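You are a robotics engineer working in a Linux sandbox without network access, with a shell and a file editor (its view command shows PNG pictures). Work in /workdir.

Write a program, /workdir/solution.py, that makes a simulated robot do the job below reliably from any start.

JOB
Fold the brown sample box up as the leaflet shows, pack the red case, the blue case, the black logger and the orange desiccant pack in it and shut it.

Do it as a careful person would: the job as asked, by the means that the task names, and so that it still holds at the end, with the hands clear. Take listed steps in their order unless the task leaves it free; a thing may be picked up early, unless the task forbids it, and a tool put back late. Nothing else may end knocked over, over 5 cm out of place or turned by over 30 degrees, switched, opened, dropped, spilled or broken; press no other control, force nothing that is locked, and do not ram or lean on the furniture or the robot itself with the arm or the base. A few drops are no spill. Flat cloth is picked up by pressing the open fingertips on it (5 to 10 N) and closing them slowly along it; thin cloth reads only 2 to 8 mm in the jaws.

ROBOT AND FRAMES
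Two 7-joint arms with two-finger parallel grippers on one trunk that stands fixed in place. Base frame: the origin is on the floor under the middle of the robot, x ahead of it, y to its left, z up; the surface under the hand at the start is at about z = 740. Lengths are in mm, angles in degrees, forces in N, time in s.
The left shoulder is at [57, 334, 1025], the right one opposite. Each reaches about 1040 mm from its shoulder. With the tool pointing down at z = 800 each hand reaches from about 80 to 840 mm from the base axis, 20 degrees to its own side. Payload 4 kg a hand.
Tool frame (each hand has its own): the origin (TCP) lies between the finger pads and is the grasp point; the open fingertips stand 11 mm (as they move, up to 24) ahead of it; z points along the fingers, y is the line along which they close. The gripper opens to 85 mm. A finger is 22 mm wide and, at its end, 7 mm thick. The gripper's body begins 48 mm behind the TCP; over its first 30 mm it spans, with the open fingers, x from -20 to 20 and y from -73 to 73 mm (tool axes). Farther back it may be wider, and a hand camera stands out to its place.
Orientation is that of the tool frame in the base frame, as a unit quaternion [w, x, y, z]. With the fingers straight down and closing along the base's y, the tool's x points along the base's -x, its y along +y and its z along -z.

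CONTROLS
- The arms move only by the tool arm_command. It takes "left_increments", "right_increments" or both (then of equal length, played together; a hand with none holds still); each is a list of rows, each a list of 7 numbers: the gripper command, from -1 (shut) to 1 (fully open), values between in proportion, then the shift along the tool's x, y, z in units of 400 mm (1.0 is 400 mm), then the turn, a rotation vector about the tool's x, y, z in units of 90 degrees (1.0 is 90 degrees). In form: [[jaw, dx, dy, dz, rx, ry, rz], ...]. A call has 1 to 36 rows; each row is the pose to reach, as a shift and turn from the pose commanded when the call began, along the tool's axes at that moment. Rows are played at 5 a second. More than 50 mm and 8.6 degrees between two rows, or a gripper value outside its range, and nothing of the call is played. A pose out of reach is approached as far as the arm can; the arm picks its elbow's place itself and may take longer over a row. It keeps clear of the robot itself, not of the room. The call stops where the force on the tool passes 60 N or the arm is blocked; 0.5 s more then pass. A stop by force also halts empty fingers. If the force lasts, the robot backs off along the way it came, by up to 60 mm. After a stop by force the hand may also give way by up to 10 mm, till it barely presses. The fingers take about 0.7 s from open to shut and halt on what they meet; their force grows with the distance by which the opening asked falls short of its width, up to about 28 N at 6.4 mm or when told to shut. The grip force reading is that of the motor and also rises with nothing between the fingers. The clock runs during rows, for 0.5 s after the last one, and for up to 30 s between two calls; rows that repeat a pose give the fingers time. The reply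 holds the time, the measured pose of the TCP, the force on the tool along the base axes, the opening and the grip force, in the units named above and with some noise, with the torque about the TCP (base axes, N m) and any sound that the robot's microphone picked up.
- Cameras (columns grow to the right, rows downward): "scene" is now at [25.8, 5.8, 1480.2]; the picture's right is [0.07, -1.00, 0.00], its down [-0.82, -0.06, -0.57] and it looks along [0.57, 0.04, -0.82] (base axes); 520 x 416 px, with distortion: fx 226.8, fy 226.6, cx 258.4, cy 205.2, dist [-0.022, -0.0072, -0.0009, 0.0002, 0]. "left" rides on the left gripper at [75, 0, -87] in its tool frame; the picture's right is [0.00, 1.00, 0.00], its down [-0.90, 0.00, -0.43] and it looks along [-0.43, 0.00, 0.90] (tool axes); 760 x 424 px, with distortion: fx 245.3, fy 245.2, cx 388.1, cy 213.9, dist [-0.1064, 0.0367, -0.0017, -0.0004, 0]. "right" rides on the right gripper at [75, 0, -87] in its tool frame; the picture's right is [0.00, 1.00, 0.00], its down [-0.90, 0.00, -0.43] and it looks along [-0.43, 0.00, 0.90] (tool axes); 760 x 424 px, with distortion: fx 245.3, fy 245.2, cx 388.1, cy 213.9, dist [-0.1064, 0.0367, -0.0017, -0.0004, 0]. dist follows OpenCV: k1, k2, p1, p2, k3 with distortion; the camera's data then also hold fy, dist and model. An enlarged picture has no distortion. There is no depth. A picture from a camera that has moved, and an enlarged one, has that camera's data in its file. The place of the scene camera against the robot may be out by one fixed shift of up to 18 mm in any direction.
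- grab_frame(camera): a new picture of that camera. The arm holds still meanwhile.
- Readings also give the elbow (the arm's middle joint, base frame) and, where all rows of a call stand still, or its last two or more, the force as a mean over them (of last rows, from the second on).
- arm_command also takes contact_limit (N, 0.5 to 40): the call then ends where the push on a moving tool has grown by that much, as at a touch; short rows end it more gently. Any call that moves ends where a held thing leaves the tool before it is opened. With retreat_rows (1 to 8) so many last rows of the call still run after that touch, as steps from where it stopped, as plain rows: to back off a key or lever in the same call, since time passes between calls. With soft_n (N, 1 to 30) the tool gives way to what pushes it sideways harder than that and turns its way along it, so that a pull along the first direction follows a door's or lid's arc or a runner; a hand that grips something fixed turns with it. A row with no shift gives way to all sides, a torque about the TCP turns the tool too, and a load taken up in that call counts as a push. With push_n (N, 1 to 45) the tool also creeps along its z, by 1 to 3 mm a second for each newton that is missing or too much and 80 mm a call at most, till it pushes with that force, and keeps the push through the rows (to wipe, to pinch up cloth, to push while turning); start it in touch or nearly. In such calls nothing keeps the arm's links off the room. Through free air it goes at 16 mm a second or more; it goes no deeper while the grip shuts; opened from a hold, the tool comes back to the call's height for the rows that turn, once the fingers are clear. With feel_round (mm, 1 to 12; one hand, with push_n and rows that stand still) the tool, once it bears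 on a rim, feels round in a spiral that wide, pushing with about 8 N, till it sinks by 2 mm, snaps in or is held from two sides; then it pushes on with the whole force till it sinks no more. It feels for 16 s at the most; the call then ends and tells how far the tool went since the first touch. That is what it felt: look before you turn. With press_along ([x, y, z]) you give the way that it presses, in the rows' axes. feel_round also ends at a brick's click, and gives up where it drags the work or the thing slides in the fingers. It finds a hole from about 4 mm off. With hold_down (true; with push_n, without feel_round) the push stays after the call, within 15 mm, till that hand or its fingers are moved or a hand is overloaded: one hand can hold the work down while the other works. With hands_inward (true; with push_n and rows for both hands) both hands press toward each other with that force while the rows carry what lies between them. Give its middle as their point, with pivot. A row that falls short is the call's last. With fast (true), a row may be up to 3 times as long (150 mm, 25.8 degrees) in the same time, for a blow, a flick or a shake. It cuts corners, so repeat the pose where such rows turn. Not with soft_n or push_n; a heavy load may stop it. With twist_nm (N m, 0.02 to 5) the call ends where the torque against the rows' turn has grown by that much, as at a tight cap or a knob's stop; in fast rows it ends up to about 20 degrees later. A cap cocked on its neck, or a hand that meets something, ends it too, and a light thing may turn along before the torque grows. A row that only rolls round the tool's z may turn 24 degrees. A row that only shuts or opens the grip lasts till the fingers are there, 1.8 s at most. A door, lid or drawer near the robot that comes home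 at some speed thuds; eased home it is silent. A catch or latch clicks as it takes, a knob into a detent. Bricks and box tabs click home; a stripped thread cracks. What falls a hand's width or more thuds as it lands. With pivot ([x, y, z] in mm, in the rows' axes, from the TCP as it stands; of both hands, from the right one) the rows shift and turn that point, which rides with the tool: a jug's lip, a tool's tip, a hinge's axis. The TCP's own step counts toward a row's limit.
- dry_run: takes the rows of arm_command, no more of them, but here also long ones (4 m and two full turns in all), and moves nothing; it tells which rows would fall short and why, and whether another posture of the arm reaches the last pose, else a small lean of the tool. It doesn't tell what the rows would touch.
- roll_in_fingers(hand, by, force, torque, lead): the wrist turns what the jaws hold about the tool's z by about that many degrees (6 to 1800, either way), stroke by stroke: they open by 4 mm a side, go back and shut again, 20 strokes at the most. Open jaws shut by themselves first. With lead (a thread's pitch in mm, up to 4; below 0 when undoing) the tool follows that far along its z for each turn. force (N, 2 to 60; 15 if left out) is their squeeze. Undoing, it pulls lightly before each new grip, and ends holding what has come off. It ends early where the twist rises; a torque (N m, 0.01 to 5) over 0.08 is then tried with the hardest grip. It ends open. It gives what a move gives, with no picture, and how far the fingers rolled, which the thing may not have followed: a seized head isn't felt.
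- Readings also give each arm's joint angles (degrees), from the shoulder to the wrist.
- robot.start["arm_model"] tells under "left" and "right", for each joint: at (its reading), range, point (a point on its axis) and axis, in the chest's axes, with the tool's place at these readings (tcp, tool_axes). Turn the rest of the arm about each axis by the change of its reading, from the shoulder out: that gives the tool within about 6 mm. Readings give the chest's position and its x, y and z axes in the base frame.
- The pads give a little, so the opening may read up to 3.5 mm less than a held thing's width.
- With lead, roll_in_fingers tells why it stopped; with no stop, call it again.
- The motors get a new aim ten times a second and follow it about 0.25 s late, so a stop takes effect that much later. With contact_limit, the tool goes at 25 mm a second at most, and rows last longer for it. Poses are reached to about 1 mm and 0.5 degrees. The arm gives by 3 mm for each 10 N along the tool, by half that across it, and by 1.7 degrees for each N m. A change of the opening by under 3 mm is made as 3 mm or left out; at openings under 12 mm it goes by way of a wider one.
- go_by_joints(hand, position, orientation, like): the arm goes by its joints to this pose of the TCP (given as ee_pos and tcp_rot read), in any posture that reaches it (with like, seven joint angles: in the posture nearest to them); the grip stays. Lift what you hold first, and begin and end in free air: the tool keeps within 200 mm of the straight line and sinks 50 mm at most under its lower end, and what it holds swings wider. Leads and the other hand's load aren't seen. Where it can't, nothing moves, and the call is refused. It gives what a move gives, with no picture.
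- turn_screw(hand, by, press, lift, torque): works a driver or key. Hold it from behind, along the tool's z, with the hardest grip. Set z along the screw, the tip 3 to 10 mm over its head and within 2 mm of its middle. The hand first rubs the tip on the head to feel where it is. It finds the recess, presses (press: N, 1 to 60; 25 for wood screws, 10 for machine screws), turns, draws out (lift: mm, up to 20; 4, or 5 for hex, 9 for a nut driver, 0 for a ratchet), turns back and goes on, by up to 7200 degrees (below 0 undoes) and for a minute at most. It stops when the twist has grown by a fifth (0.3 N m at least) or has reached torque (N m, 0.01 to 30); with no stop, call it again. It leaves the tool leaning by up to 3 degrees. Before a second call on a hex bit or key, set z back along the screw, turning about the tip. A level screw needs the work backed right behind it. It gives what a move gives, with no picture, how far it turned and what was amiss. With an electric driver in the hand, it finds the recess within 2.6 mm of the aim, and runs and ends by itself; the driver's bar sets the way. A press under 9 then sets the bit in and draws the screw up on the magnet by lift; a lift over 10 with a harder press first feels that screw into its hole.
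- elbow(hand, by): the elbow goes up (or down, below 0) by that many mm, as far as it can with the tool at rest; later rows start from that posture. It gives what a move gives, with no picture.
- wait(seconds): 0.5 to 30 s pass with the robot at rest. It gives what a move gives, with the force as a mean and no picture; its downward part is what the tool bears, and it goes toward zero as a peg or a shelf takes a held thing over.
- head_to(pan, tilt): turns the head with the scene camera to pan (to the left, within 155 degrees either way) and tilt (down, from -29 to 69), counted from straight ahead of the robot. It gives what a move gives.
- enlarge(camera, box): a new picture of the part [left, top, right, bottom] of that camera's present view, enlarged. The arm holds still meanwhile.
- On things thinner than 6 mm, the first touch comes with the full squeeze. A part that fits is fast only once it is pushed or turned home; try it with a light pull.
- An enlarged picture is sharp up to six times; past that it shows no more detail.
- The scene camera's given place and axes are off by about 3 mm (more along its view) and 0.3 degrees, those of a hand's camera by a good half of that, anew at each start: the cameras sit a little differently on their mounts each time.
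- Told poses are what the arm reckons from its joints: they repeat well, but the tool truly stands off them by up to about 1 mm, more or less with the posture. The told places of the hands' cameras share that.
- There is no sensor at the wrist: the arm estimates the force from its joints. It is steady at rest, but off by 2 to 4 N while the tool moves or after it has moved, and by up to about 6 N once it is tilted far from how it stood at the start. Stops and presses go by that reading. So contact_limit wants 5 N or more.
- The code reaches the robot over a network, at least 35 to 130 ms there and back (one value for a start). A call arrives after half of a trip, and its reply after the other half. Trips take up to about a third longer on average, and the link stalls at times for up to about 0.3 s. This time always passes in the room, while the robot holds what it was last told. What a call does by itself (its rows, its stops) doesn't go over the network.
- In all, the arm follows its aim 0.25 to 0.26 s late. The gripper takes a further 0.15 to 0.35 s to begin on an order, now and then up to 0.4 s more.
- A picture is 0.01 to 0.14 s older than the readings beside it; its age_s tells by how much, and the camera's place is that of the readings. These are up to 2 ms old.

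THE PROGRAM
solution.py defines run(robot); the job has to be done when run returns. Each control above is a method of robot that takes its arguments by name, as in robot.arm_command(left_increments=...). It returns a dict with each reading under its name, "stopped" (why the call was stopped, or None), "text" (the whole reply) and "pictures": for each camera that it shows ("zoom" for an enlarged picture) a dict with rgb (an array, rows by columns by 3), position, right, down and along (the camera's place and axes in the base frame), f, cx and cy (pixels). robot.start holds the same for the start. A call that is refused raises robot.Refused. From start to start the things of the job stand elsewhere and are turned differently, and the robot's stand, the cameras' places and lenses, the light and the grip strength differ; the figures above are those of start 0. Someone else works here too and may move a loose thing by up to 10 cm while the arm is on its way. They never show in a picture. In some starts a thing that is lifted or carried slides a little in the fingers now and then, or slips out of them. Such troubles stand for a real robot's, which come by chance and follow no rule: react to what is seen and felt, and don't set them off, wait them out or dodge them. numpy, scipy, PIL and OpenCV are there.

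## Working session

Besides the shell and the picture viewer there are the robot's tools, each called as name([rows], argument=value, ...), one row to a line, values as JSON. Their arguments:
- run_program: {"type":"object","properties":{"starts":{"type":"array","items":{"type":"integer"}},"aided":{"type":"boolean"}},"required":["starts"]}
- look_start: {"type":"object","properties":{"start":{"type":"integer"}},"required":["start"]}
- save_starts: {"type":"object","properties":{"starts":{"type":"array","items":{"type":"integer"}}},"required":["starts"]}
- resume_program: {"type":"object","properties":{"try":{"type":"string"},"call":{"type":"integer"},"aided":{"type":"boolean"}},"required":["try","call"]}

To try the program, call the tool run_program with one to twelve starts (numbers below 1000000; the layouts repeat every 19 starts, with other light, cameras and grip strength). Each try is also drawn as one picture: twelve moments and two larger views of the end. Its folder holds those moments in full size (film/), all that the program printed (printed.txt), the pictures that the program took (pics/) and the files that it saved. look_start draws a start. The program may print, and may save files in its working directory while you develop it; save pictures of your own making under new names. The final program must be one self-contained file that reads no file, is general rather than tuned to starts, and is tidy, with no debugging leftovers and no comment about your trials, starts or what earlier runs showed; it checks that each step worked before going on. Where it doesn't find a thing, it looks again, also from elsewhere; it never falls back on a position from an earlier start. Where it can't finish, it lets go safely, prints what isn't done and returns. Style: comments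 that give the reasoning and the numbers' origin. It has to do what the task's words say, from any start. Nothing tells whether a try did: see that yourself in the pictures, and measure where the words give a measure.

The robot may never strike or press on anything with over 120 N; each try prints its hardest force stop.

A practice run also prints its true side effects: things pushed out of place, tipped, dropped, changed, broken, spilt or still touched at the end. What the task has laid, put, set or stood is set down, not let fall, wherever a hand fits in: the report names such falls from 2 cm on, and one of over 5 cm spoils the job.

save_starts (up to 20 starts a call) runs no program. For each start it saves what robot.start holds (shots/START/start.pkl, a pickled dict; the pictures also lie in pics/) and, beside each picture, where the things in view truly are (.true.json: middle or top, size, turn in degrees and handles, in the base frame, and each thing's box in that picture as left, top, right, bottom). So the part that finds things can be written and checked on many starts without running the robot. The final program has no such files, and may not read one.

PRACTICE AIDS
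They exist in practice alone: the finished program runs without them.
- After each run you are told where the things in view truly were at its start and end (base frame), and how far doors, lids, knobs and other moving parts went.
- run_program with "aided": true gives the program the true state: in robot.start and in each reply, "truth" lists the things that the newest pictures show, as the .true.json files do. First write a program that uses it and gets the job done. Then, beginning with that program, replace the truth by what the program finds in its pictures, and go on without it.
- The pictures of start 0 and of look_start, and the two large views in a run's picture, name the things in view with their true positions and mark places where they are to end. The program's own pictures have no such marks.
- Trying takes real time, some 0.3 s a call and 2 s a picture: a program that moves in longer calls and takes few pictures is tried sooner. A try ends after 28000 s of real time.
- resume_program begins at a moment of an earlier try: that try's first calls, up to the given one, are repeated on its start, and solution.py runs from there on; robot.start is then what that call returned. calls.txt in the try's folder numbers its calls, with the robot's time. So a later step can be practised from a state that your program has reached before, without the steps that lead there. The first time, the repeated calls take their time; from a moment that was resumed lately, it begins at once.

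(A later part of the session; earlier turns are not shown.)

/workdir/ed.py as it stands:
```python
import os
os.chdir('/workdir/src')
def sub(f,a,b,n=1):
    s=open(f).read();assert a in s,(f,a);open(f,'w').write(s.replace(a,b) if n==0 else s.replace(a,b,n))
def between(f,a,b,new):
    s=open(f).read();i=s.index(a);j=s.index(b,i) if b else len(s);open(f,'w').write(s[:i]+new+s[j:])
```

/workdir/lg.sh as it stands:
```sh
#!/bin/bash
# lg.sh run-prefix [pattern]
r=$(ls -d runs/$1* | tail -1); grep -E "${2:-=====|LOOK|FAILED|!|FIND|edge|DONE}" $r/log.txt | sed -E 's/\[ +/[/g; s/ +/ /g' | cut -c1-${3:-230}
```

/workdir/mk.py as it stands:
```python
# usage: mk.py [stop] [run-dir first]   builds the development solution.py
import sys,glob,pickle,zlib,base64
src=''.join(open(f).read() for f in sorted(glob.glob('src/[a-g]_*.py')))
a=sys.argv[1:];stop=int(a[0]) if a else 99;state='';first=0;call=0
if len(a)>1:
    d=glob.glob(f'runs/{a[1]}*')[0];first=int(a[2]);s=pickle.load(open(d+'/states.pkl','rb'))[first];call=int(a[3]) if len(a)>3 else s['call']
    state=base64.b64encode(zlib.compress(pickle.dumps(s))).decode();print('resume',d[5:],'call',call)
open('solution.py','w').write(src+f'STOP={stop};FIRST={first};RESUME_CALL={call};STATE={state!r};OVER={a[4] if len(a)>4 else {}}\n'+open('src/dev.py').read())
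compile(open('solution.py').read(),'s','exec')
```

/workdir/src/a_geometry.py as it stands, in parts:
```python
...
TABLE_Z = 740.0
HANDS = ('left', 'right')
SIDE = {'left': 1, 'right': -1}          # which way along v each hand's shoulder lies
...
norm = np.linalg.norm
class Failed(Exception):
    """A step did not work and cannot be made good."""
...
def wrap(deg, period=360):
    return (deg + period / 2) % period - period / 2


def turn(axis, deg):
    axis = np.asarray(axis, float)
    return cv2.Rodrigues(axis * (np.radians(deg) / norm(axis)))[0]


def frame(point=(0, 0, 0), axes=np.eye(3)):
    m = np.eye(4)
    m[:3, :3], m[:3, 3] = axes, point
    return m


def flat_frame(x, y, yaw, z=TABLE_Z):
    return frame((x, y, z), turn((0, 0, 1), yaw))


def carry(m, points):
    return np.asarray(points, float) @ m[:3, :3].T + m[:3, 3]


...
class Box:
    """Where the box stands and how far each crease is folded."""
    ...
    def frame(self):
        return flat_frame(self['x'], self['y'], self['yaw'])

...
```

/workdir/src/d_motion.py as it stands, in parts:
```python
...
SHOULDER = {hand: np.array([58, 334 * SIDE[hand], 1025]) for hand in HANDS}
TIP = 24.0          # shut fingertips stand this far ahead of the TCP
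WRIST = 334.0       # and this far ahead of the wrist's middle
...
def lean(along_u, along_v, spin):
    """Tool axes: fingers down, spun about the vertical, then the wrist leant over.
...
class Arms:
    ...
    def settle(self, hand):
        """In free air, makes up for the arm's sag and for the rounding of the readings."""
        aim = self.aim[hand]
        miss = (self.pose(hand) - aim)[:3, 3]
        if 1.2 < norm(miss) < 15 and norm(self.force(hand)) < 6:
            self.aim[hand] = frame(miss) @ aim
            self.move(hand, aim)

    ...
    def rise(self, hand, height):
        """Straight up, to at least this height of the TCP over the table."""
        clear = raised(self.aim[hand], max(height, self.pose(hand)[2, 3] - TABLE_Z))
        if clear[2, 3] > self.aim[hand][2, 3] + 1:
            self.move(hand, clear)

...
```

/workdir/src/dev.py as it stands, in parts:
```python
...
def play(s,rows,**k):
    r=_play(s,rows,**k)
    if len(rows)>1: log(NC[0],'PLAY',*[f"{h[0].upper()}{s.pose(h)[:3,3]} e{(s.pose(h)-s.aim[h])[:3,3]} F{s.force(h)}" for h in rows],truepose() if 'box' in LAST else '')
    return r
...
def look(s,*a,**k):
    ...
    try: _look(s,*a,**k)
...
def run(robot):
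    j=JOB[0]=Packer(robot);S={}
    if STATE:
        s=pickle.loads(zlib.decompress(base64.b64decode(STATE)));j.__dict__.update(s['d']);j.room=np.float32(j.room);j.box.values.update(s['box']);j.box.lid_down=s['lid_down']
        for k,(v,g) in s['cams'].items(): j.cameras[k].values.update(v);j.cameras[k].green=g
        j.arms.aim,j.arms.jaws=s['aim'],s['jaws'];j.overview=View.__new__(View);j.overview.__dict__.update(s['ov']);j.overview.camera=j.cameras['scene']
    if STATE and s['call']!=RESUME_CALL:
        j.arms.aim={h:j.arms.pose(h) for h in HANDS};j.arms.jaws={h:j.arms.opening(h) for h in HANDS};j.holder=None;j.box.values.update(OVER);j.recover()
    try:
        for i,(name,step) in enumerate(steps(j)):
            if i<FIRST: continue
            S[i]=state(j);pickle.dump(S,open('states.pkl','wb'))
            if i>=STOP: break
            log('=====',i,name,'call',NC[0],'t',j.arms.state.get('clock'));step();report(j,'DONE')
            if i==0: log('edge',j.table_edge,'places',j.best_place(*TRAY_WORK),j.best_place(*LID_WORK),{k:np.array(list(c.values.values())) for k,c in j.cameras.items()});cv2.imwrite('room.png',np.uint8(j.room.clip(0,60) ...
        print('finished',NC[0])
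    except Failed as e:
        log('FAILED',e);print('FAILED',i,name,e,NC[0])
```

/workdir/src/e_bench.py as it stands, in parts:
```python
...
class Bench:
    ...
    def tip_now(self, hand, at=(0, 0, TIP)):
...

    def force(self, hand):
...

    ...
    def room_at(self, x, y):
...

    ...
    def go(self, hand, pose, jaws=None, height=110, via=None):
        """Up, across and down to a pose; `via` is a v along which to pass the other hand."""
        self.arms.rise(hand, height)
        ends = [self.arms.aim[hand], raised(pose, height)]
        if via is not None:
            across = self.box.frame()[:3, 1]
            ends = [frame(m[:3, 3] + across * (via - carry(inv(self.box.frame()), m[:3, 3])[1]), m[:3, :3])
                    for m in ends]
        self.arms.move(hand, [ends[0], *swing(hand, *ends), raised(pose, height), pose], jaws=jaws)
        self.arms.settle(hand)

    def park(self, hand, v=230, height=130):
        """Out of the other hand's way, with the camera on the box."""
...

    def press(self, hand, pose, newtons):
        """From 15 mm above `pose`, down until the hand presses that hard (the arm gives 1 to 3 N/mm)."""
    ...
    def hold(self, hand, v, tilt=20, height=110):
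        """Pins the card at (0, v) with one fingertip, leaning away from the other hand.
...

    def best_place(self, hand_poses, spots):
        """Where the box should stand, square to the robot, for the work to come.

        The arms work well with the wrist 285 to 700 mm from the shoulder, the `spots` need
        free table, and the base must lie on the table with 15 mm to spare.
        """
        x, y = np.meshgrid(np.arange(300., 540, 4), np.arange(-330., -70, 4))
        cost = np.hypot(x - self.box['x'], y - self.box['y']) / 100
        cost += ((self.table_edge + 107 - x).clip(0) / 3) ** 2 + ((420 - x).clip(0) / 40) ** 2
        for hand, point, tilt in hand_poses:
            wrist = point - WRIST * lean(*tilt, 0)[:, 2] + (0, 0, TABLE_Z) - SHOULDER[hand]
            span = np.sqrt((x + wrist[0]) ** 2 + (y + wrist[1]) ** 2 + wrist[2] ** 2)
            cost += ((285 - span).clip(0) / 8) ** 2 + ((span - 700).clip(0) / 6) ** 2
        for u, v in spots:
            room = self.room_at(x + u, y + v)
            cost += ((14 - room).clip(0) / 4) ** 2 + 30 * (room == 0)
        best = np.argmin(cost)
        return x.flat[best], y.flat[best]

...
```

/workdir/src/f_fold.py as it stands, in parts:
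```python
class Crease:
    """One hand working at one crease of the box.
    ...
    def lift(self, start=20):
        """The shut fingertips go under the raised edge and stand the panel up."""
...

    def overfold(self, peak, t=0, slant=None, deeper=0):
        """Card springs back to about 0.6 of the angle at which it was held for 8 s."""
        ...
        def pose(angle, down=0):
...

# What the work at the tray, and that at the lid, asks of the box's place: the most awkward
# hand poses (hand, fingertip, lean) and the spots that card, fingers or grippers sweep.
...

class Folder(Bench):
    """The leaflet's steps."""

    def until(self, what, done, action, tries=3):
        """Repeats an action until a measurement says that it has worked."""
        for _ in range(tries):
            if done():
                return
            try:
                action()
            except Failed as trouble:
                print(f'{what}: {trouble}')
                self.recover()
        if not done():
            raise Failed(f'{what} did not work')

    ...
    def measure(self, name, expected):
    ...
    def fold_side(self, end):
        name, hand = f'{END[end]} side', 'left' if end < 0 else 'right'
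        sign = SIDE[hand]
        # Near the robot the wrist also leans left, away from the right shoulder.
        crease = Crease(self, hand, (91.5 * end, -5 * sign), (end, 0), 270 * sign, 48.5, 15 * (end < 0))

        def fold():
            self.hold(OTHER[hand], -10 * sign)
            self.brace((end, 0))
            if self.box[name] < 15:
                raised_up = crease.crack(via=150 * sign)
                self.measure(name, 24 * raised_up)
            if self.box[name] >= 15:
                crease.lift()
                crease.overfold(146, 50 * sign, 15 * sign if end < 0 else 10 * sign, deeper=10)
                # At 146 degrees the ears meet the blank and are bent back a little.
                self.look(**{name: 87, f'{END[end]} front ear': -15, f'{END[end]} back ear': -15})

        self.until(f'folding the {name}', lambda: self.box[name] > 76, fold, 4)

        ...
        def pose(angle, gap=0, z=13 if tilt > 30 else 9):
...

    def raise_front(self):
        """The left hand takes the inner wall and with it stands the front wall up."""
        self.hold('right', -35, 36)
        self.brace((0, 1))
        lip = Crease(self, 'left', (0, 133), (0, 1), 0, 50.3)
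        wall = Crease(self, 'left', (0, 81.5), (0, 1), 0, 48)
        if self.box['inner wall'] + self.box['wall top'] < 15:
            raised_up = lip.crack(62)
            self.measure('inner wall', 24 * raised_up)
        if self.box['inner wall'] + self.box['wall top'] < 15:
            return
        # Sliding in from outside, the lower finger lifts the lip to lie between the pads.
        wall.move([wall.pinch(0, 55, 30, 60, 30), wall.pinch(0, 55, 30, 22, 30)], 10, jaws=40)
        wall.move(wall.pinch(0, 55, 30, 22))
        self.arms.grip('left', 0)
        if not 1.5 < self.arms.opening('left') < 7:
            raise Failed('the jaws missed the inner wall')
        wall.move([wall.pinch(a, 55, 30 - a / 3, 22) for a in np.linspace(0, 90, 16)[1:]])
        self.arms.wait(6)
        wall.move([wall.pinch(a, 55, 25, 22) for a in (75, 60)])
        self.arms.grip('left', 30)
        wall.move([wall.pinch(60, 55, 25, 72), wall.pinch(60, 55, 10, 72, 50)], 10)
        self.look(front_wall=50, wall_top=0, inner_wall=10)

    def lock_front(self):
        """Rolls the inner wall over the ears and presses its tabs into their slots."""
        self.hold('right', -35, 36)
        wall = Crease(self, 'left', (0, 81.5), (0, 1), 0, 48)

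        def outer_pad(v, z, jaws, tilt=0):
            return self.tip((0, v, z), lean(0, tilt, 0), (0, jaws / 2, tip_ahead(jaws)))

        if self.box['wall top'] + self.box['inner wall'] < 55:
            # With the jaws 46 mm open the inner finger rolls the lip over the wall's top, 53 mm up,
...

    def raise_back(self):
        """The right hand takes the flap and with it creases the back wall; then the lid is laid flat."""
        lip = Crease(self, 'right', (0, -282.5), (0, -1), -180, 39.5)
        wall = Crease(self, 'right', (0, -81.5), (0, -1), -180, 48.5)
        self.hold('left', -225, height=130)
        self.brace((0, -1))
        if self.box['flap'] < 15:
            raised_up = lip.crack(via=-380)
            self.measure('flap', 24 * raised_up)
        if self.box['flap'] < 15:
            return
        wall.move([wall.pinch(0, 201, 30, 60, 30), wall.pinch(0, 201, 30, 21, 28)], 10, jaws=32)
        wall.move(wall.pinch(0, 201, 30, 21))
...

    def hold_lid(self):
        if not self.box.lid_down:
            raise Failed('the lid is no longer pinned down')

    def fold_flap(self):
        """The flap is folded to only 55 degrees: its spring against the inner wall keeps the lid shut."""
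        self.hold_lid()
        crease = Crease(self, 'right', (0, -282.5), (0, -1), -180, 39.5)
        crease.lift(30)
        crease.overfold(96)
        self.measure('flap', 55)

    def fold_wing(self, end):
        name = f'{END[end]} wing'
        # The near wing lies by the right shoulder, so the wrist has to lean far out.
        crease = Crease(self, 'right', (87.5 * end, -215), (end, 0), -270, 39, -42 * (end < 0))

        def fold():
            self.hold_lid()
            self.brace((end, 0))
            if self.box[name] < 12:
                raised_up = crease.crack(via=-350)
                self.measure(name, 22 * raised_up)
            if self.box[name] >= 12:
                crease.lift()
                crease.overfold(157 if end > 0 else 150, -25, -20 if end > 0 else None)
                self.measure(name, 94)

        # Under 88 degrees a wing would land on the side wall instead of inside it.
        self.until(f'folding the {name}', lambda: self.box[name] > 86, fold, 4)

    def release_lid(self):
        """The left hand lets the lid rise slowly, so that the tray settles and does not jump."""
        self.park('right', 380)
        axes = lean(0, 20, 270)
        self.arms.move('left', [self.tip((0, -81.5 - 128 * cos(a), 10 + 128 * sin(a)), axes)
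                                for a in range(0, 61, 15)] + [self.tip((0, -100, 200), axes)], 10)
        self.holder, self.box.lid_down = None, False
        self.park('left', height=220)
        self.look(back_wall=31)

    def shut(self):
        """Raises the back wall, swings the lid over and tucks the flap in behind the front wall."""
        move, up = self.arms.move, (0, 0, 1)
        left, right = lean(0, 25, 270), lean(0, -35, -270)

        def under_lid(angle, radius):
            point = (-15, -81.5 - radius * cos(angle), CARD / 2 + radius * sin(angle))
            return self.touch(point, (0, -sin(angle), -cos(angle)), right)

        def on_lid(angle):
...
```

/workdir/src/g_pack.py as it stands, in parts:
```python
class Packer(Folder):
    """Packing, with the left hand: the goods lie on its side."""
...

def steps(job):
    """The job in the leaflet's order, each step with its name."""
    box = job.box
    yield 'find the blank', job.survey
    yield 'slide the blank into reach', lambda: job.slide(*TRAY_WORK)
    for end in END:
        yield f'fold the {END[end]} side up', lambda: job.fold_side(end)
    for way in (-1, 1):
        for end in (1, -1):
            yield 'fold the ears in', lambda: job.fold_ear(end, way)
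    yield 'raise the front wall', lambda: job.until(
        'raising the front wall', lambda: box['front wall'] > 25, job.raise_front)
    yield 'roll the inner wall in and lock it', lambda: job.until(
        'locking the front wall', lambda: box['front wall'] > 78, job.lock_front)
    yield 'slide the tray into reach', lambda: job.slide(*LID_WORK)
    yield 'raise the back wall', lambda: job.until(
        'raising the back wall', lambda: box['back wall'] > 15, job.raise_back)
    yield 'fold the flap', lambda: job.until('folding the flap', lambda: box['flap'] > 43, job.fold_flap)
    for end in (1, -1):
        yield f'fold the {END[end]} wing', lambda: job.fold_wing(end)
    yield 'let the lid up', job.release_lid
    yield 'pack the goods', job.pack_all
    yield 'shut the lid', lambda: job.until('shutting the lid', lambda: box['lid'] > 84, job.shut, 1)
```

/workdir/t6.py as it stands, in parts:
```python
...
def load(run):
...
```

```bash
cd /workdir && ./lg.sh 044 'TEST|PLAY|!|FAIL' 200
```

```text
TEST 11 [array([-0., 22., 270.]), array([10., -20., -270.])]
30 PLAY L[529.2 -60.8 769.6] e[4.5 0.3 6. ] F[2.1 0.4 8.5] R[455.3 -264. 768.3] e[4.7 -1.6 4.8] F[2.5 -0.5 9.7] [527. -80. -23.]
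31 PLAY L[517.1 -61.2 769.4] e[4.4 -0.1 5.8] F[0.5 1. 10.2] R[442.4 -264.1 768.4] e[3.8 -1.7 4.9] F[3.2 -1.5 10.2] [518. -81. -24.]
32 PLAY L[516. -71.3 769.4] e[3.3 1.8 5.8] F[-1.8 4.5 10.7] R[439.5 -273. 768.6] e[0.9 1.4 5.1] F[-0.1 4.3 11.4] [517. -89. -24.]
33 PLAY L[513.9 -64.1 769.3] e[1.2 -3. 5.7] F[-1.1 -1.6 10.2] R[439.9 -267.2 768.4] e[1.3 -4.8 4.9] F[-2. -7.1 11.6] [517. -84. -24.]
34 PLAY L[523.8 -62.4 769.2] e[-0.9 -1.3 5.6] F[-4.3 2.1 12.2] R[448.5 -264. 768.4] e[-2.1 -1.6 4.9] F[-7.8 -1.2 11.6] [524. -82. -24.]
35 PLAY L[536. -62. 769.3] e[-0.7 -0.9 5.7] F[-4.5 1.6 12. ] R[460.9 -263.2 768.4] e[-1.7 -0.8 4.9] F[-7.9 -0.2 11.1] [533. -82. -24.]
TEST 22 [array([-0., 22., 270.]), array([10., -20., -270.])]
49 PLAY L[534.9 -63. 769.3] e[9.3 -0. 12.8] F[4.7 1.2 17.5] R[456.3 -264.7 768.4] e[7.2 -1.5 10.5] F[6.2 0. 21. ] [532. -82. -24.]
50 PLAY L[522.6 -63.5 769. ] e[9. -0.5 12.5] F[6.1 1.8 19.5] R[444.4 -265.6 768.1] e[7.3 -2.4 10.2] F[6.8 -1.5 21.5] [522. -83. -24.]
51 PLAY L[519.7 -71.7 769.3] e[6.1 3.3 12.8] F[-0.3 8.6 20.6] R[440.4 -272.3 768.2] e[3.3 2.9 10.3] F[1.9 5.3 23.9] [519. -90. -25.]
52 PLAY L[518.2 -68.3 769.5] e[4.6 -5.3 13. ] F[1.7 -4.1 16. ] R[440.3 -270. 768.1] e[3.2 -6.8 10.2] F[-0.7 -10.7 24.2] [518. -88. -24.]
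53 PLAY L[523.1 -67. 769.3] e[-2.5 -4. 12.8] F[-7.7 0.7 21.4] R[445.4 -267.2 767.9] e[-3.7 -4. 10. ] F[-11.7 -6.1 24.5] [522. -87. -25.]
54 PLAY L[536. -65.9 769.2] e[-1.6 -2.9 12.7] F[-9.4 3.1 22.2] R[456.7 -265.1 767.9] e[-4.4 -1.9 10. ] F[-10.9 -3.7 25.6] [531. -86. -25.]
TEST 11 [array([-0., 22., 180.]), array([-0., -22., -180.])]
70 PLAY L[532.1 -67.3 766.2] e[6.2 -0.3 9.4] F[3.5 0.1 11.9] R[447.4 -268.6 765.4] e[4.8 -1.7 6.6] F[5.3 -2.1 14.2] [529. -87. -25.]
71 PLAY L[519.9 -66.4 765.9] e[6. 0.6 9.1] F[3.9 1.4 13.6] R[436. -268.5 765.4] e[5.4 -1.6 6.6] F[6.8 -1.4 14.8] [519. -87. -25.]
72 PLAY L[517.6 -76.2 766. ] e[3.7 2.8 9.2] F[-0.3 4.6 16.4] R[431.8 -277.4 765.4] e[1.2 1.5 6.6] F[2.2 3.8 14.9] [517. -95. -26.]
73 PLAY L[516.5 -71. 765.9] e[2.6 -4. 9.1] F[0.1 -4. 11.6] R[432.2 -272.2 765.2] e[1.6 -5.3 6.4] F[-0.7 -10.1 18.6] [517. -91. -25.]
74 PLAY L[524.6 -68.6 765.7] e[-1.3 -1.6 8.9] F[-5. -0.1 14.3] R[439.7 -269.2 765.3] e[-2.9 -2.3 6.5] F[-8.5 -4.4 19.6] [523. -89. -26.]
75 PLAY L[536.1 -67.7 766. ] e[-1.8 -0.7 9.2] F[-5.7 1.9 15.2] R[450.9 -268.2 765. ] e[-3.7 -1.3 6.2] F[-8.1 -3.5 20. ] [533. -88. -26.]
TEST 11 [array([-0., -0., 270.]), array([-0., -10., -270.])]
90 PLAY L[530.7 -78.2 767.3] e[3.8 0.2 7.6] F[3.4 0.1 11.6] R[446.1 -264. 767.9] e[4.8 -0.7 4.9] F[4. 0.6 11. ] [529. -88. -25.]
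91 PLAY L[518.5 -78.5 767.1] e[3.6 -0.1 7.4] F[2.4 2.8 11.6] R[432.6 -263.1 768. ] e[3.3 0.2 5. ] F[2.8 1.4 11.4] [520. -88. -26.]
92 PLAY L[517.1 -88.4 767.1] e[2.2 2. 7.4] F[-0.3 5.4 13.9] R[430.4 -272.4 767.9] e[1.1 2.9 4.9] F[-0.1 4.7 11.7] [519. -96. -26.]
93 PLAY L[515.2 -81.7 767.4] e[0.3 -3.3 7.7] F[-1.4 -3.5 10.3] R[430.4 -265.9 767.9] e[1.1 -2.6 4.9] F[-0.5 -5.7 12.4] [518. -90. -26.]
94 PLAY L[524.9 -80. 767.3] e[-2. -1.6 7.6] F[-5.5 1.5 12.5] R[438.9 -263.5 767.8] e[-2.4 -0.2 4.8] F[-6.3 -2.4 13.6] [525. -89. -26.]
95 PLAY L[536.8 -80.4 767.4] e[-2.1 -2. 7.7] F[-6.2 0.6 12.9] R[450.9 -263.8 767.7] e[-2.4 -0.5 4.7] F[-7.2 -1.2 12.8] [535. -89. -26.]
```

```bash
cd /workdir && python3 - <<'E'
from ed import *
between('e_bench.py','    def best_place',None,'''    def awkwardness(self, work, x, y, yaw=0):
        """How ill a place of the box suits some work; 0 is easy, and up to about 3 will do.

        The arms work well with the wrist 285 to 700 mm from the shoulder and 160 mm or more
        ahead of the trunk; the spots that the work sweeps need free table; and the base must
        lie on the table with 15 mm to spare.
        """
        def over(excess, unit):
            return (np.maximum(excess, 0) / unit) ** 2

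        hand_poses, spots = work
        axes = turn((0, 0, 1), yaw)
        cost = over(self.table_edge + 107 - x, 4) + over(420 - x, 50) + over(abs(wrap(yaw)) - 2, 2)
        for hand, point, tilt in hand_poses:
            wrist = axes @ (point - WRIST * lean(*tilt, 0)[:, 2]) + (0, 0, TABLE_Z)
            dx, dy, dz = wrist - SHOULDER[hand]
            span = np.sqrt((x + dx) ** 2 + (y + dy) ** 2 + dz ** 2)
            cost = cost + over(285 - span, 10) + over(span - 700, 6) + over(160 - x - wrist[0], 6)
        for u, v in spots:
            room = self.room_at(*(np.add(at, step) for at, step in zip((x, y), axes @ (u, v, 0))))
            cost = cost + over(14 - room, 5) + 30 * (room == 0)
        return cost

    def best_place(self, work):
        x, y = np.meshgrid(np.arange(300., 540, 4), np.arange(-330., -70, 4))
        cost = self.awkwardness(work, x, y)
        # Smoothing keeps the choice off the brink, as a slide ends some mm from its aim.
        best = np.argmin(cv2.blur(cost, (5, 5)) + np.hypot(x - self.box['x'], y - self.box['y']) / 100)
        return x.flat[best], y.flat[best], cost.flat[best]

    def slide(self, work):
        """Slides the box to where the work is easiest, under one fingertip of each hand.

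        A pad grips the card little better than the card does the table.  So the fingers stand
        as far apart as they can, to have leverage, and go a fifth farther than the box should.
        """
        box = self.box
        x, y, least = self.best_place(work)
        places = {'left': (0, 158 if box['front wall'] < 15 else 30, 0), 'right': (0, -300, 0)}
        axes = {hand: lean(0, SIDE[hand] * 18, SIDE[hand] * 270) for hand in HANDS}

        def finger(hand, at, z=0):
            return frame(carry(at, places[hand]) + (0, 0, z), axes[hand]) @ frame((0, 0, -TIP))

        for slack in (1, 1, 1.5, 2, 3, 5, 8):
            start = np.array([box['x'], box['y'], wrap(box['yaw'])])
            if self.awkwardness(work, *start) < least + slack:
                return
            if self.holder:
                self.arms.rise(self.holder[0], 110)
                self.holder = None
            for hand in reversed(HANDS):
                self.go(hand, finger(hand, box.frame(), 70), 0)
            self.look()
            if any(norm(self.tip_now(hand)[:2] - places[hand][:2]) > 14 for hand in HANDS):
                continue
            for hand in HANDS:
                self.press(hand, finger(hand, box.frame()), 12)
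            start = np.array([box['x'], box['y'], wrap(box['yaw'])])
            way = (x, y, 0) - start
            depths = {hand: (self.arms.aim[hand] - finger(hand, box.frame()))[2, 3] for hand in HANDS}
            route = np.linspace(start, start + way * 1.2, min(36, int(norm(way * (1, 1, 4)) / 6) + 3))
            self.arms.play({hand: [finger(hand, flat_frame(*p), depths[hand]) for p in route] for hand in HANDS})
            # The arms have given way by some mm under the drag: make that up.
            lag = {hand: (self.arms.aim[hand] - self.arms.pose(hand))[:2, 3] for hand in HANDS}
            self.arms.play({hand: [frame((*lag[hand].clip(-6, 6), 0)) @ self.arms.aim[hand]] * 2 for hand in HANDS})
            box['x'], box['y'], box['yaw'] = x, y, 0
            for hand in HANDS:
                self.arms.rise(hand, 130)
            self.look()
        raise Failed('the box cannot be slid into reach')


''')
between('f_fold.py','# What the work at the tray','class Folder','''# What each stage asks of the box's place: its most awkward hand poses (hand, fingertip, lean
# of the wrist) and the spots that card, fingers or grippers sweep.
TRAY_POSES = [('left', (0, 10, 0), (0, 20)), ('left', (155, 108, 90), (15, 15)),
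              ('left', (0, 70, 110), (0, 0)), ('right', (-132, -105, 13), (0, -40))]
BLANK_SPOTS = [(140, 130), (140, 0), (140, -130), (127, -261), (70, -322), (-70, -322), (86, 186), (-86, 186)]
FIRST_WORK = TRAY_POSES + [('left', (-137, -5, 10), (-14, 15))], BLANK_SPOTS
TRAY_WORK = TRAY_POSES, BLANK_SPOTS + [(184, 30), (184, -30), (172, 130), (172, -130), (0, 222)]
LID_WORK = ([('left', (0, -225, 90), (0, 20)), ('left', (37, -31, 80), (0, 0)),
             ('right', (-135, -215, 0), (-14, -42))],
            [(172, -185), (172, -245), (0, -360), (93, 90), (0, 90), (-93, 90)])


''')
sub('f_fold.py',"        self.hold('left', -225, height=130)","        self.park('right', 380)\n        self.hold('left', -225, height=130)")
between('g_pack.py','def steps',None,'''def steps(job):
    """The job in the leaflet's order: each step's name, method and arguments."""
    return [
        ('find the blank', job.survey),
        ('slide the blank into reach', job.slide, FIRST_WORK),
        ('fold the near side up', job.fold_side, -1),
        ('make room for the far side', job.slide, TRAY_WORK),
        ('fold the far side up', job.fold_side, 1),
        ('fold the far back ear in', job.fold_ear, 1, -1),
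        ('fold the near back ear in', job.fold_ear, -1, -1),
        ('fold the far front ear in', job.fold_ear, 1, 1),
        ('fold the near front ear in', job.fold_ear, -1, 1),
        ('raise the front wall', job.raise_front),
        ('roll the inner wall in and lock it', job.lock_front),
        ('slide the tray into reach', job.slide, LID_WORK),
        ('raise the back wall', job.raise_back),
        ("fold the lid's flap", job.fold_flap),
        ("fold the lid's far wing", job.fold_wing, 1),
        ("fold the lid's near wing", job.fold_wing, -1),
        ('let the lid up', job.release_lid),
        ('pack the goods', job.pack_all),
        ('shut the lid', job.shut),
    ]


''')
sub('f_fold.py','''    def until(self, what, done, action, tries=3):
        """Repeats an action until a measurement says that it has worked."""
        for _ in range(tries):''','''    def until(self, what, done, action, tries=4):
        """Repeats an action until a measurement says that it has worked."""
        for _ in range(tries):''')
sub('f_fold.py',"> 76, fold, 4)","> 76, fold)");sub('f_fold.py',"> 86, fold, 4)","> 86, fold)")
sub('f_fold.py','''    def raise_front(self):
''','''    def raise_front(self):
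        self.until('raising the front wall', lambda: self.box['front wall'] > 25, self.pull_front_up)

    def lock_front(self):
        # Unless its tabs are in, the wall springs back to about 50 degrees.
        self.until('locking the front wall', lambda: self.box['front wall'] > 78, self.roll_front_in)

    def raise_back(self):
        self.until('raising the back wall', lambda: self.box['back wall'] > 15, self.pull_back_up)

    def shut(self):
        self.until('shutting the lid', lambda: self.box['lid'] > 84, self.tuck_lid_in, 1)

    def pull_front_up(self):
''')
sub('f_fold.py','''    def lock_front(self):
        """Rolls''','''    def roll_front_in(self):
        """Rolls''')
sub('f_fold.py','''    def raise_back(self):
        """The right''','''    def pull_back_up(self):
        """The right''')
sub('f_fold.py','''    def shut(self):
        """Raises''','''    def tuck_lid_in(self):
        """Raises''')
between('f_fold.py','    def hold_lid','    def fold_wing','''    def hold_lid(self):
        if not self.box.lid_down:
            raise Failed('the lid is no longer pinned down')

    def fold_flap(self):
        """The flap is folded to only 55 degrees: its spring against the inner wall keeps the lid shut."""
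        crease = Crease(self, 'right', (0, -282.5), (0, -1), -180, 39.5)

        def fold():
            self.hold_lid()
            crease.lift(30)
            crease.overfold(96)
            self.measure('flap', 55)

        self.until('folding the flap', lambda: self.box['flap'] > 43, fold)

''')
sub('e_bench.py',"        self.arms.settle(hand)\n","        if norm(self.arms.force(hand)) > 14:\n            raise Failed(f'the {hand} hand has met something')\n        self.arms.settle(hand)\n")
sub('dev.py',"for i,(name,step) in enumerate","for i,(name,step,*args) in enumerate");sub('dev.py',"step();report","step(*args);report")
sub('dev.py',"j.best_place(*TRAY_WORK),j.best_place(*LID_WORK),{k:np.array(list(c.values.values())) for k,c in j.cameras.items()}","*[np.array(j.best_place(w)) for w in(FIRST_WORK,TRAY_WORK,LID_WORK)]")
E
cd /workdir; cat > t9.py <<'E'
import sys,glob,pickle
exec(''.join(open(f).read() for f in sorted(glob.glob('src/[a-g]_*.py'))))
np.set_printoptions(suppress=True,precision=1)
for f in sorted(sum([glob.glob(f'runs/{r}*/states.pkl') for r in sys.argv[1:]],[])):
    s=pickle.load(open(f,'rb')).get(1)
    if not s: continue
    j=Packer.__new__(Packer);j.__dict__.update(s['d']);j.room=np.float32(j.room);j.box=Box();j.box.values.update(s['box']);o=[]
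    for w in (FIRST_WORK,TRAY_WORK,LID_WORK):
        here=j.awkwardness(w,j.box['x'],j.box['y'],j.box['yaw']);p=j.best_place(w);o.append(f"[here {here:.0f}] {np.array(p)}")
        if here>p[2]+1: j.box['x'],j.box['y'],j.box['yaw']=p[0],p[1],0
    print(f[5:-11],j.table_edge,*o)
E
python3 t9.py 043 037
```

```text
037_start15 200.0 [here 65] [ 384.  -230.     0.5] [here 76] [ 348.  -250.     2.1] [here 127] [ 348.  -158.    14.9]
043_start17 200.0 [here 26] [ 408.  -206.     0.1] [here 115] [ 376.  -238.     0.8] [here 113] [ 396.  -150.     0.2]
043_start5 340.0 [here 737] [468. -74.   0.] [here 0] [464. -86.   0.] [here 2] [488. -74.   0.]
043_start6 200.0 [here 112] [ 396.  -222.     0.2] [here 152] [ 356.  -254.     1.6] [here 145] [ 372.  -162.     0.9]
043_start9 296.0 [here 270] [ 416. -194.    0.] [here 0] [ 416. -194.    0.] [here 49] [ 412. -142.    0.]
```

```bash
cd /workdir && python3 - <<'E'
from ed import *
sub('e_bench.py',"""            cost = cost + over(285 - span, 10) + over(span - 700, 6) + over(160 - x - wrist[0], 6)
""","""            cost = cost + over(285 - span, 10) + over(span - 700, 6)
            cost = cost + over(160 - x - wrist[0], 6) * (np.abs(y + wrist[1]) < 334)
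""")
E
cd /workdir; python3 t9.py 043 037; python3 mk.py
```

```text
037_start15 200.0 [here 65] [ 384.  -230.     0.5] [here 76] [ 348.  -250.     2.1] [here 115] [ 336.  -178.     2.8]
043_start17 200.0 [here 26] [ 408.  -206.     0.1] [here 115] [ 376.  -238.     0.8] [here 113] [ 396.  -150.     0.2]
043_start5 340.0 [here 737] [468. -74.   0.] [here 0] [464. -86.   0.] [here 2] [488. -74.   0.]
043_start6 200.0 [here 112] [ 396.  -222.     0.2] [here 152] [ 356.  -254.     1.6] [here 140] [ 368.  -162.     1.1]
043_start9 296.0 [here 270] [ 416. -194.    0.] [here 0] [ 416. -194.    0.] [here 49] [ 412. -142.    0.]
```

run_program(starts=[6,17,5,9], aided=true)

```text
start 6: the program ran to its end; ended at 849 s after 469 calls; force stops 0; side effects: none; picture: runs/045_start6/film.png
truly, at the start (base frame, mm): brown sample box middle [362.0, -241.0, 741.0], turned -164.0 degrees; red case middle [687.0, 35.0, 755.0], turned 85.0 degrees; brown sample box inside top [363.0, -243.0, 743.0], turned -164.0 degrees; blue case middle [616.0, 44.0, 755.0], turned 78.0 degrees; black logger middle [544.0, 54.0, 754.0], turned 84.0 degrees; orange desiccant pack middle [473.0, 63.0, 755.0], turned 80.0 degrees; leaflet middle [655.0, -294.0, 873.0], turned -89.0 degrees; brown sample box left back ear middle [503.0, -309.0, 741.0], turned to 0.0 degrees (shut 90.0, open 0.0); brown sample box left side middle [473.0, -208.0, 741.0], turned to 0.0 degrees (shut 90.0, open 0.0); brown sample box back wall middle [392.0, -342.0, 741.0], turned to -0.0 degrees (shut 90.0, open 0.0); brown sample box left lid wing middle [522.0, -412.0, 741.0], turned to 0.0 degrees (shut 90.0, open 0.0); brown sample box lid middle [420.0, -439.0, 741.0], turned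 to 0.0 degrees (shut 90.0, open 0.0); brown sample box left front ear middle [443.0, -105.0, 741.0], turned to -0.0 degrees (shut 90.0, open 0.0); brown sample box front wall middle [332.0, -139.0, 741.0], turned to -0.0 degrees (shut 90.0, open 0.0); goods board middle [580.0, 49.0, 743.0], turned 82.0 degrees; brown sample box right back ear middle [281.0, -374.0, 741.0], turned to 0.0 degrees (shut 90.0, open 0.0)
truly, at the end (base frame, mm): brown sample box middle [371.0, -155.0, 741.0], turned 179.0 degrees; brown sample box wall top middle [372.0, -77.0, 790.0], turned to 89.7 degrees (shut 90.0, open 0.0); brown sample box front wall middle [372.0, -73.0, 766.0], turned to 89.4 degrees (shut 90.0, open 0.0); brown sample box back wall middle [370.0, -238.0, 766.0], turned to 87.4 degrees (shut 90.0, open 0.0); brown sample box lid flap middle [372.0, -85.0, 770.0], turned to 86.9 degrees (shut 90.0, open 0.0); brown sample box right front ear middle [309.0, -76.0, 766.0], turned to 89.6 degrees (shut 90.0, open 0.0); brown sample box right back ear middle [306.0, -233.0, 766.0], turned to 89.4 degrees (shut 90.0, open 0.0); brown sample box lid middle [371.0, -162.0, 789.0], turned to 92.7 degrees (shut 90.0, open 0.0); goods board middle [580.0, 49.0, 743.0], turned 82.0 degrees; leaflet middle [646.0, -327.0, 873.0], turned -88.0 degrees; brown sample box left lid wing middle [456.0, -160.0, 771.0], turned to 95.0 degrees (shut 90.0, open 0.0); brown sample box right lid wing middle [285.0, -158.0, 771.0], turned to 94.2 degrees (shut 90.0, open 0.0); brown sample box right side middle [279.0, -154.0, 766.0], turned to 89.3 degrees (shut 90.0, open 0.0); brown sample box left side middle [463.0, -156.0, 766.0], turned to 89.2 degrees (shut 90.0, open 0.0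); manifold y valve middle [532.0, 329.0, 785.0], turned 90.0 degrees; manifold y valve middle [532.0, 401.0, 785.0], turned 90.0 degrees
truly, parts that move: brown sample box left back ear turns from 90 (shut) to 0 (open) degrees: 0 at the start, -35.8 to 146.2 on the way, 89.4 at the end; brown sample box left side turns from 90 (shut) to 0 (open) degrees: 0 at the start, 0 to 148.6 on the way, 89.2 at the end; brown sample box back wall turns from 90 (shut) to 0 (open) degrees: -0 at the start, -0.8 to 90.5 on the way, 87.4 at the end; brown sample box left lid wing turns from 90 (shut) to 0 (open) degrees: 0 at the start, 0 to 161 on the way, 95 at the end; brown sample box lid turns from 90 (shut) to 0 (open) degrees: 0 at the start, -0.2 to 92.7 on the way, 92.7 at the end; brown sample box left front ear turns from 90 (shut) to 0 (open) degrees: -0 at the start, -35.8 to 146.6 on the way, 89.6 at the end; brown sample box front wall turns from 90 (shut) to 0 (open) degrees: -0 at the start, -0.2 to 90.6 on the way, 89.4 at the end; brown sample box right back ear turns from 90 (shut) to 0 (open) degrees: 0 at the start, -63.2 to 143 on the way, 89.4 at the end
finished 469

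start 17: the program ran to its end; ended at 931 s after 491 calls; force stops 0; side effects: none; picture: runs/045_start17/film.png
truly, at the start (base frame, mm): brown sample box middle [381.0, -164.0, 741.0], turned -169.0 degrees; red case middle [271.0, 187.0, 755.0], turned -80.0 degrees; brown sample box inside top [381.0, -166.0, 743.0], turned -169.0 degrees; blue case middle [342.0, 195.0, 755.0], turned -87.0 degrees; black logger middle [414.0, 203.0, 754.0], turned -81.0 degrees; orange desiccant pack middle [485.0, 212.0, 755.0], turned -85.0 degrees; manifold y valve middle [532.0, 429.0, 785.0], turned 90.0 degrees; manifold y valve middle [632.0, 429.0, 785.0], turned 90.0 degrees; manifold y valve middle [532.0, 501.0, 785.0], turned 90.0 degrees; manifold y valve middle [632.0, 501.0, 785.0], turned 90.0 degrees; valve board middle [585.0, 465.0, 751.0], turned -90.0 degrees; brown sample box left side middle [494.0, -143.0, 741.0], turned to 0.0 degrees (shut 90.0, open 0.0); leaflet middle [669.0, -165.0, 873.0], turned -86.0 degrees; brown sample box left front ear middle [474.0, -37.0, 741.0], turned to -0.0 degrees (shut 90.0, open 0.0); brown sample box front wall middle [361.0, -60.0, 741.0], turned to -0.0 degrees (shut 90.0, open 0.0); brown sample box wall top middle [356.0, -34.0, 741.0], turned to -0.0 degrees (shut 90.0, open 0.0)
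truly, at the end (base frame, mm): brown sample box middle [386.0, -142.0, 741.0], turned -178.0 degrees; brown sample box wall top middle [383.0, -63.0, 789.0], turned to 92.0 degrees (shut 90.0, open 0.0); goods board middle [378.0, 199.0, 743.0], turned -83.0 degrees; brown sample box front wall middle [383.0, -60.0, 766.0], turned to 89.4 degrees (shut 90.0, open 0.0); brown sample box back wall middle [390.0, -225.0, 766.0], turned to 87.4 degrees (shut 90.0, open 0.0); brown sample box inner wall middle [383.0, -67.0, 766.0], turned to 87.1 degrees (shut 90.0, open 0.0); brown sample box lid flap middle [383.0, -72.0, 769.0], turned to 86.7 degrees (shut 90.0, open 0.0); brown sample box right front ear middle [320.0, -66.0, 766.0], turned to 89.6 degrees (shut 90.0, open 0.0); brown sample box right back ear middle [325.0, -223.0, 766.0], turned to 89.4 degrees (shut 90.0, open 0.0); brown sample box lid middle [387.0, -149.0, 789.0], turned to 92.9 degrees (shut 90.0, open 0.0); brown sample box left lid wing middle [472.0, -142.0, 771.0], turned to 94.9 degrees (shut 90.0, open 0.0); brown sample box right lid wing middle [301.0, -150.0, 771.0], turned to 95.1 degrees (shut 90.0, open 0.0); brown sample box right side middle [295.0, -146.0, 766.0], turned to 89.5 degrees (shut 90.0, open 0.0); brown sample box left side middle [478.0, -138.0, 766.0], turned to 89.4 degrees (shut 90.0, open 0.0); leaflet middle [669.0, -165.0, 873.0], turned -86.0 degrees; manifold y valve middle [532.0, 429.0, 785.0], turned 90.0 degrees
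truly, parts that move: brown sample box left side turns from 90 (shut) to 0 (open) degrees: 0 at the start, 0 to 147.1 on the way, 89.4 at the end; brown sample box left front ear turns from 90 (shut) to 0 (open) degrees: -0 at the start, -29.4 to 146.4 on the way, 89.6 at the end; brown sample box front wall turns from 90 (shut) to 0 (open) degrees: -0 at the start, -0.2 to 90.6 on the way, 89.4 at the end; brown sample box wall top turns from 90 (shut) to 0 (open) degrees: -0 at the start, -3.1 to 94.3 on the way, 92 at the end; brown sample box left back ear turns from 90 (shut) to 0 (open) degrees: 0 at the start, -29.3 to 146.8 on the way, 89.4 at the end; brown sample box back wall turns from 90 (shut) to 0 (open) degrees: -0 at the start, -1.2 to 90.5 on the way, 87.4 at the end; brown sample box lid flap turns from 90 (shut) to 0 (open) degrees: 0 at the start, -5.7 to 99.4 on the way, 86.7 at the end; brown sample box right lid wing turns from 90 (shut) to 0 (open) degrees: 0 at the start, 0 to 161.1 on the way, 95.1 at the end
finished 491

start 5: the program ran to its end; ended at 938 s after 541 calls; force stops 0; side effects: none; picture: runs/045_start5/film.png
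truly, at the start (base frame, mm): brown sample box middle [533.0, -80.0, 741.0], turned 157.0 degrees; red case middle [508.0, 195.0, 755.0], turned -79.0 degrees; brown sample box inside top [532.0, -81.0, 743.0], turned 157.0 degrees; blue case middle [579.0, 205.0, 755.0], turned -86.0 degrees; black logger middle [650.0, 215.0, 754.0], turned -80.0 degrees; orange desiccant pack middle [721.0, 226.0, 755.0], turned -84.0 degrees; brown sample box back wall middle [491.0, -177.0, 741.0], turned to -0.0 degrees (shut 90.0, open 0.0); brown sample box left back ear middle [598.0, -222.0, 741.0], turned to 0.0 degrees (shut 90.0, open 0.0); brown sample box left side middle [639.0, -125.0, 741.0], turned to 0.0 degrees (shut 90.0, open 0.0); brown sample box lid middle [452.0, -270.0, 741.0], turned to -0.0 degrees (shut 90.0, open 0.0); brown sample box right back ear middle [385.0, -131.0, 741.0], turned to 0.0 degrees (shut 90.0, open 0.0); brown sample box right side middle [426.0, -34.0, 741.0], turned to 0.0 degrees (shut 90.0, open 0.0); brown sample box left lid wing middle [547.0, -314.0, 741.0], turned to 0.0 degrees (shut 90.0, open 0.0); manifold y valve middle [682.0, 479.0, 785.0], turned 90.0 degrees; brown sample box front wall middle [574.0, 17.0, 741.0], turned to -0.0 degrees (shut 90.0, open 0.0); brown sample box right lid wing middle [353.0, -231.0, 741.0], turned to 0.0 degrees (shut 90.0, open 0.0)
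truly, at the end (base frame, mm): brown sample box middle [469.0, -83.0, 741.0], turned -178.0 degrees; brown sample box wall top middle [466.0, -5.0, 789.0], turned to 92.1 degrees (shut 90.0, open 0.0); brown sample box front wall middle [466.0, -1.0, 766.0], turned to 89.4 degrees (shut 90.0, open 0.0); brown sample box back wall middle [472.0, -166.0, 766.0], turned to 87.4 degrees (shut 90.0, open 0.0); brown sample box inner wall middle [466.0, -8.0, 766.0], turned to 87.1 degrees (shut 90.0, open 0.0); brown sample box lid flap middle [467.0, -13.0, 768.0], turned to 86.5 degrees (shut 90.0, open 0.0); brown sample box right front ear middle [404.0, -7.0, 766.0], turned to 89.6 degrees (shut 90.0, open 0.0); brown sample box right back ear middle [407.0, -164.0, 766.0], turned to 89.4 degrees (shut 90.0, open 0.0); goods board middle [614.0, 210.0, 743.0], turned -82.0 degrees; brown sample box lid middle [469.0, -90.0, 789.0], turned to 93.1 degrees (shut 90.0, open 0.0); brown sample box left lid wing middle [555.0, -84.0, 770.0], turned to 92.1 degrees (shut 90.0, open 0.0); brown sample box right lid wing middle [384.0, -90.0, 770.0], turned to 96.0 degrees (shut 90.0, open 0.0); brown sample box right side middle [377.0, -86.0, 766.0], turned to 89.6 degrees (shut 90.0, open 0.0); brown sample box left side middle [561.0, -80.0, 766.0], turned to 89.5 degrees (shut 90.0, open 0.0); manifold y valve middle [682.0, 479.0, 785.0], turned 90.0 degrees; leaflet middle [845.0, -112.0, 873.0], turned -80.0 degrees
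truly, parts that move: brown sample box back wall turns from 90 (shut) to 0 (open) degrees: -0 at the start, -1.2 to 90.5 on the way, 87.4 at the end; brown sample box left back ear turns from 90 (shut) to 0 (open) degrees: 0 at the start, -27.9 to 145.6 on the way, 89.4 at the end; brown sample box left side turns from 90 (shut) to 0 (open) degrees: 0 at the start, 0 to 146.4 on the way, 89.5 at the end; brown sample box lid turns from 90 (shut) to 0 (open) degrees: -0 at the start, -0.2 to 93.1 on the way, 93.1 at the end; brown sample box right back ear turns from 90 (shut) to 0 (open) degrees: 0 at the start, -61.3 to 143.8 on the way, 89.4 at the end; brown sample box right side turns from 90 (shut) to 0 (open) degrees: 0 at the start, 0 to 155.5 on the way, 89.6 at the end; brown sample box left lid wing turns from 90 (shut) to 0 (open) degrees: 0 at the start, 0 to 156.1 on the way, 92.1 at the end; brown sample box front wall turns from 90 (shut) to 0 (open) degrees: -0 at the start, -0.2 to 90.5 on the way, 89.4 at the end
packing the blue case: the fingers landed on something by the blue case
finished 541

start 9: the program ran to its end; ended at 911 s after 510 calls; force stops 0; side effects: none; picture: runs/045_start9/film.png
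truly, at the start (base frame, mm): brown sample box middle [458.0, -215.0, 741.0], turned 169.0 degrees; red case middle [601.0, 157.0, 755.0], turned -106.0 degrees; brown sample box inside top [458.0, -217.0, 743.0], turned 169.0 degrees; blue case middle [669.0, 133.0, 755.0], turned -113.0 degrees; black logger middle [737.0, 109.0, 754.0], turned -107.0 degrees; orange desiccant pack middle [805.0, 85.0, 755.0], turned -111.0 degrees; manifold y valve middle [632.0, 379.0, 785.0], turned 90.0 degrees; manifold y valve middle [632.0, 451.0, 785.0], turned 90.0 degrees; brown sample box back wall middle [439.0, -319.0, 741.0], turned to -0.0 degrees (shut 90.0, open 0.0); manifold y valve middle [732.0, 379.0, 785.0], turned 90.0 degrees; brown sample box left back ear middle [552.0, -340.0, 741.0], turned to 0.0 degrees (shut 90.0, open 0.0); goods board middle [703.0, 121.0, 743.0], turned -109.0 degrees; brown sample box left side middle [572.0, -237.0, 741.0], turned to 0.0 degrees (shut 90.0, open 0.0); brown sample box right back ear middle [325.0, -297.0, 741.0], turned to 0.0 degrees (shut 90.0, open 0.0); brown sample box lid middle [420.0, -418.0, 741.0], turned to 0.0 degrees (shut 90.0, open 0.0); brown sample box right side middle [345.0, -194.0, 741.0], turned to 0.0 degrees (shut 90.0, open 0.0)
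truly, at the end (base frame, mm): brown sample box middle [416.0, -144.0, 741.0], turned -180.0 degrees; brown sample box wall top middle [416.0, -65.0, 789.0], turned to 92.5 degrees (shut 90.0, open 0.0); brown sample box front wall middle [416.0, -62.0, 766.0], turned to 89.4 degrees (shut 90.0, open 0.0); brown sample box back wall middle [417.0, -227.0, 766.0], turned to 87.4 degrees (shut 90.0, open 0.0); brown sample box inner wall middle [416.0, -69.0, 766.0], turned to 86.7 degrees (shut 90.0, open 0.0); brown sample box lid flap middle [416.0, -74.0, 770.0], turned to 86.9 degrees (shut 90.0, open 0.0); brown sample box right front ear middle [354.0, -66.0, 766.0], turned to 89.6 degrees (shut 90.0, open 0.0); brown sample box lid middle [416.0, -151.0, 789.0], turned to 92.7 degrees (shut 90.0, open 0.0); brown sample box left lid wing middle [502.0, -148.0, 771.0], turned to 94.8 degrees (shut 90.0, open 0.0); brown sample box right lid wing middle [330.0, -148.0, 771.0], turned to 93.6 degrees (shut 90.0, open 0.0); brown sample box right side middle [325.0, -144.0, 766.0], turned to 89.6 degrees (shut 90.0, open 0.0); brown sample box left side middle [508.0, -144.0, 766.0], turned to 89.5 degrees (shut 90.0, open 0.0); goods board middle [707.0, 130.0, 743.0], turned -105.0 degrees; manifold y valve middle [632.0, 379.0, 785.0], turned 90.0 degrees; leaflet middle [779.0, -219.0, 873.0], turned -82.0 degrees; manifold y valve middle [632.0, 451.0, 785.0], turned 90.0 degrees
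truly, parts that move: brown sample box back wall turns from 90 (shut) to 0 (open) degrees: -0 at the start, -1.2 to 90.5 on the way, 87.4 at the end; brown sample box left back ear turns from 90 (shut) to 0 (open) degrees: 0 at the start, -27.9 to 144.3 on the way, 89.4 at the end; brown sample box left side turns from 90 (shut) to 0 (open) degrees: 0 at the start, 0 to 146.7 on the way, 89.5 at the end; brown sample box right back ear turns from 90 (shut) to 0 (open) degrees: 0 at the start, -57.4 to 144.9 on the way, 89.4 at the end; brown sample box lid turns from 90 (shut) to 0 (open) degrees: 0 at the start, -0.3 to 92.7 on the way, 92.7 at the end; brown sample box right side turns from 90 (shut) to 0 (open) degrees: 0 at the start, 0 to 154.3 on the way, 89.6 at the end; brown sample box front wall turns from 90 (shut) to 0 (open) degrees: -0 at the start, -0.2 to 90.7 on the way, 89.4 at the end; brown sample box left lid wing turns from 90 (shut) to 0 (open) degrees: 0 at the start, 0 to 160.9 on the way, 94.8 at the end
packing the black logger: the jaws missed the black logger
finished 510
```

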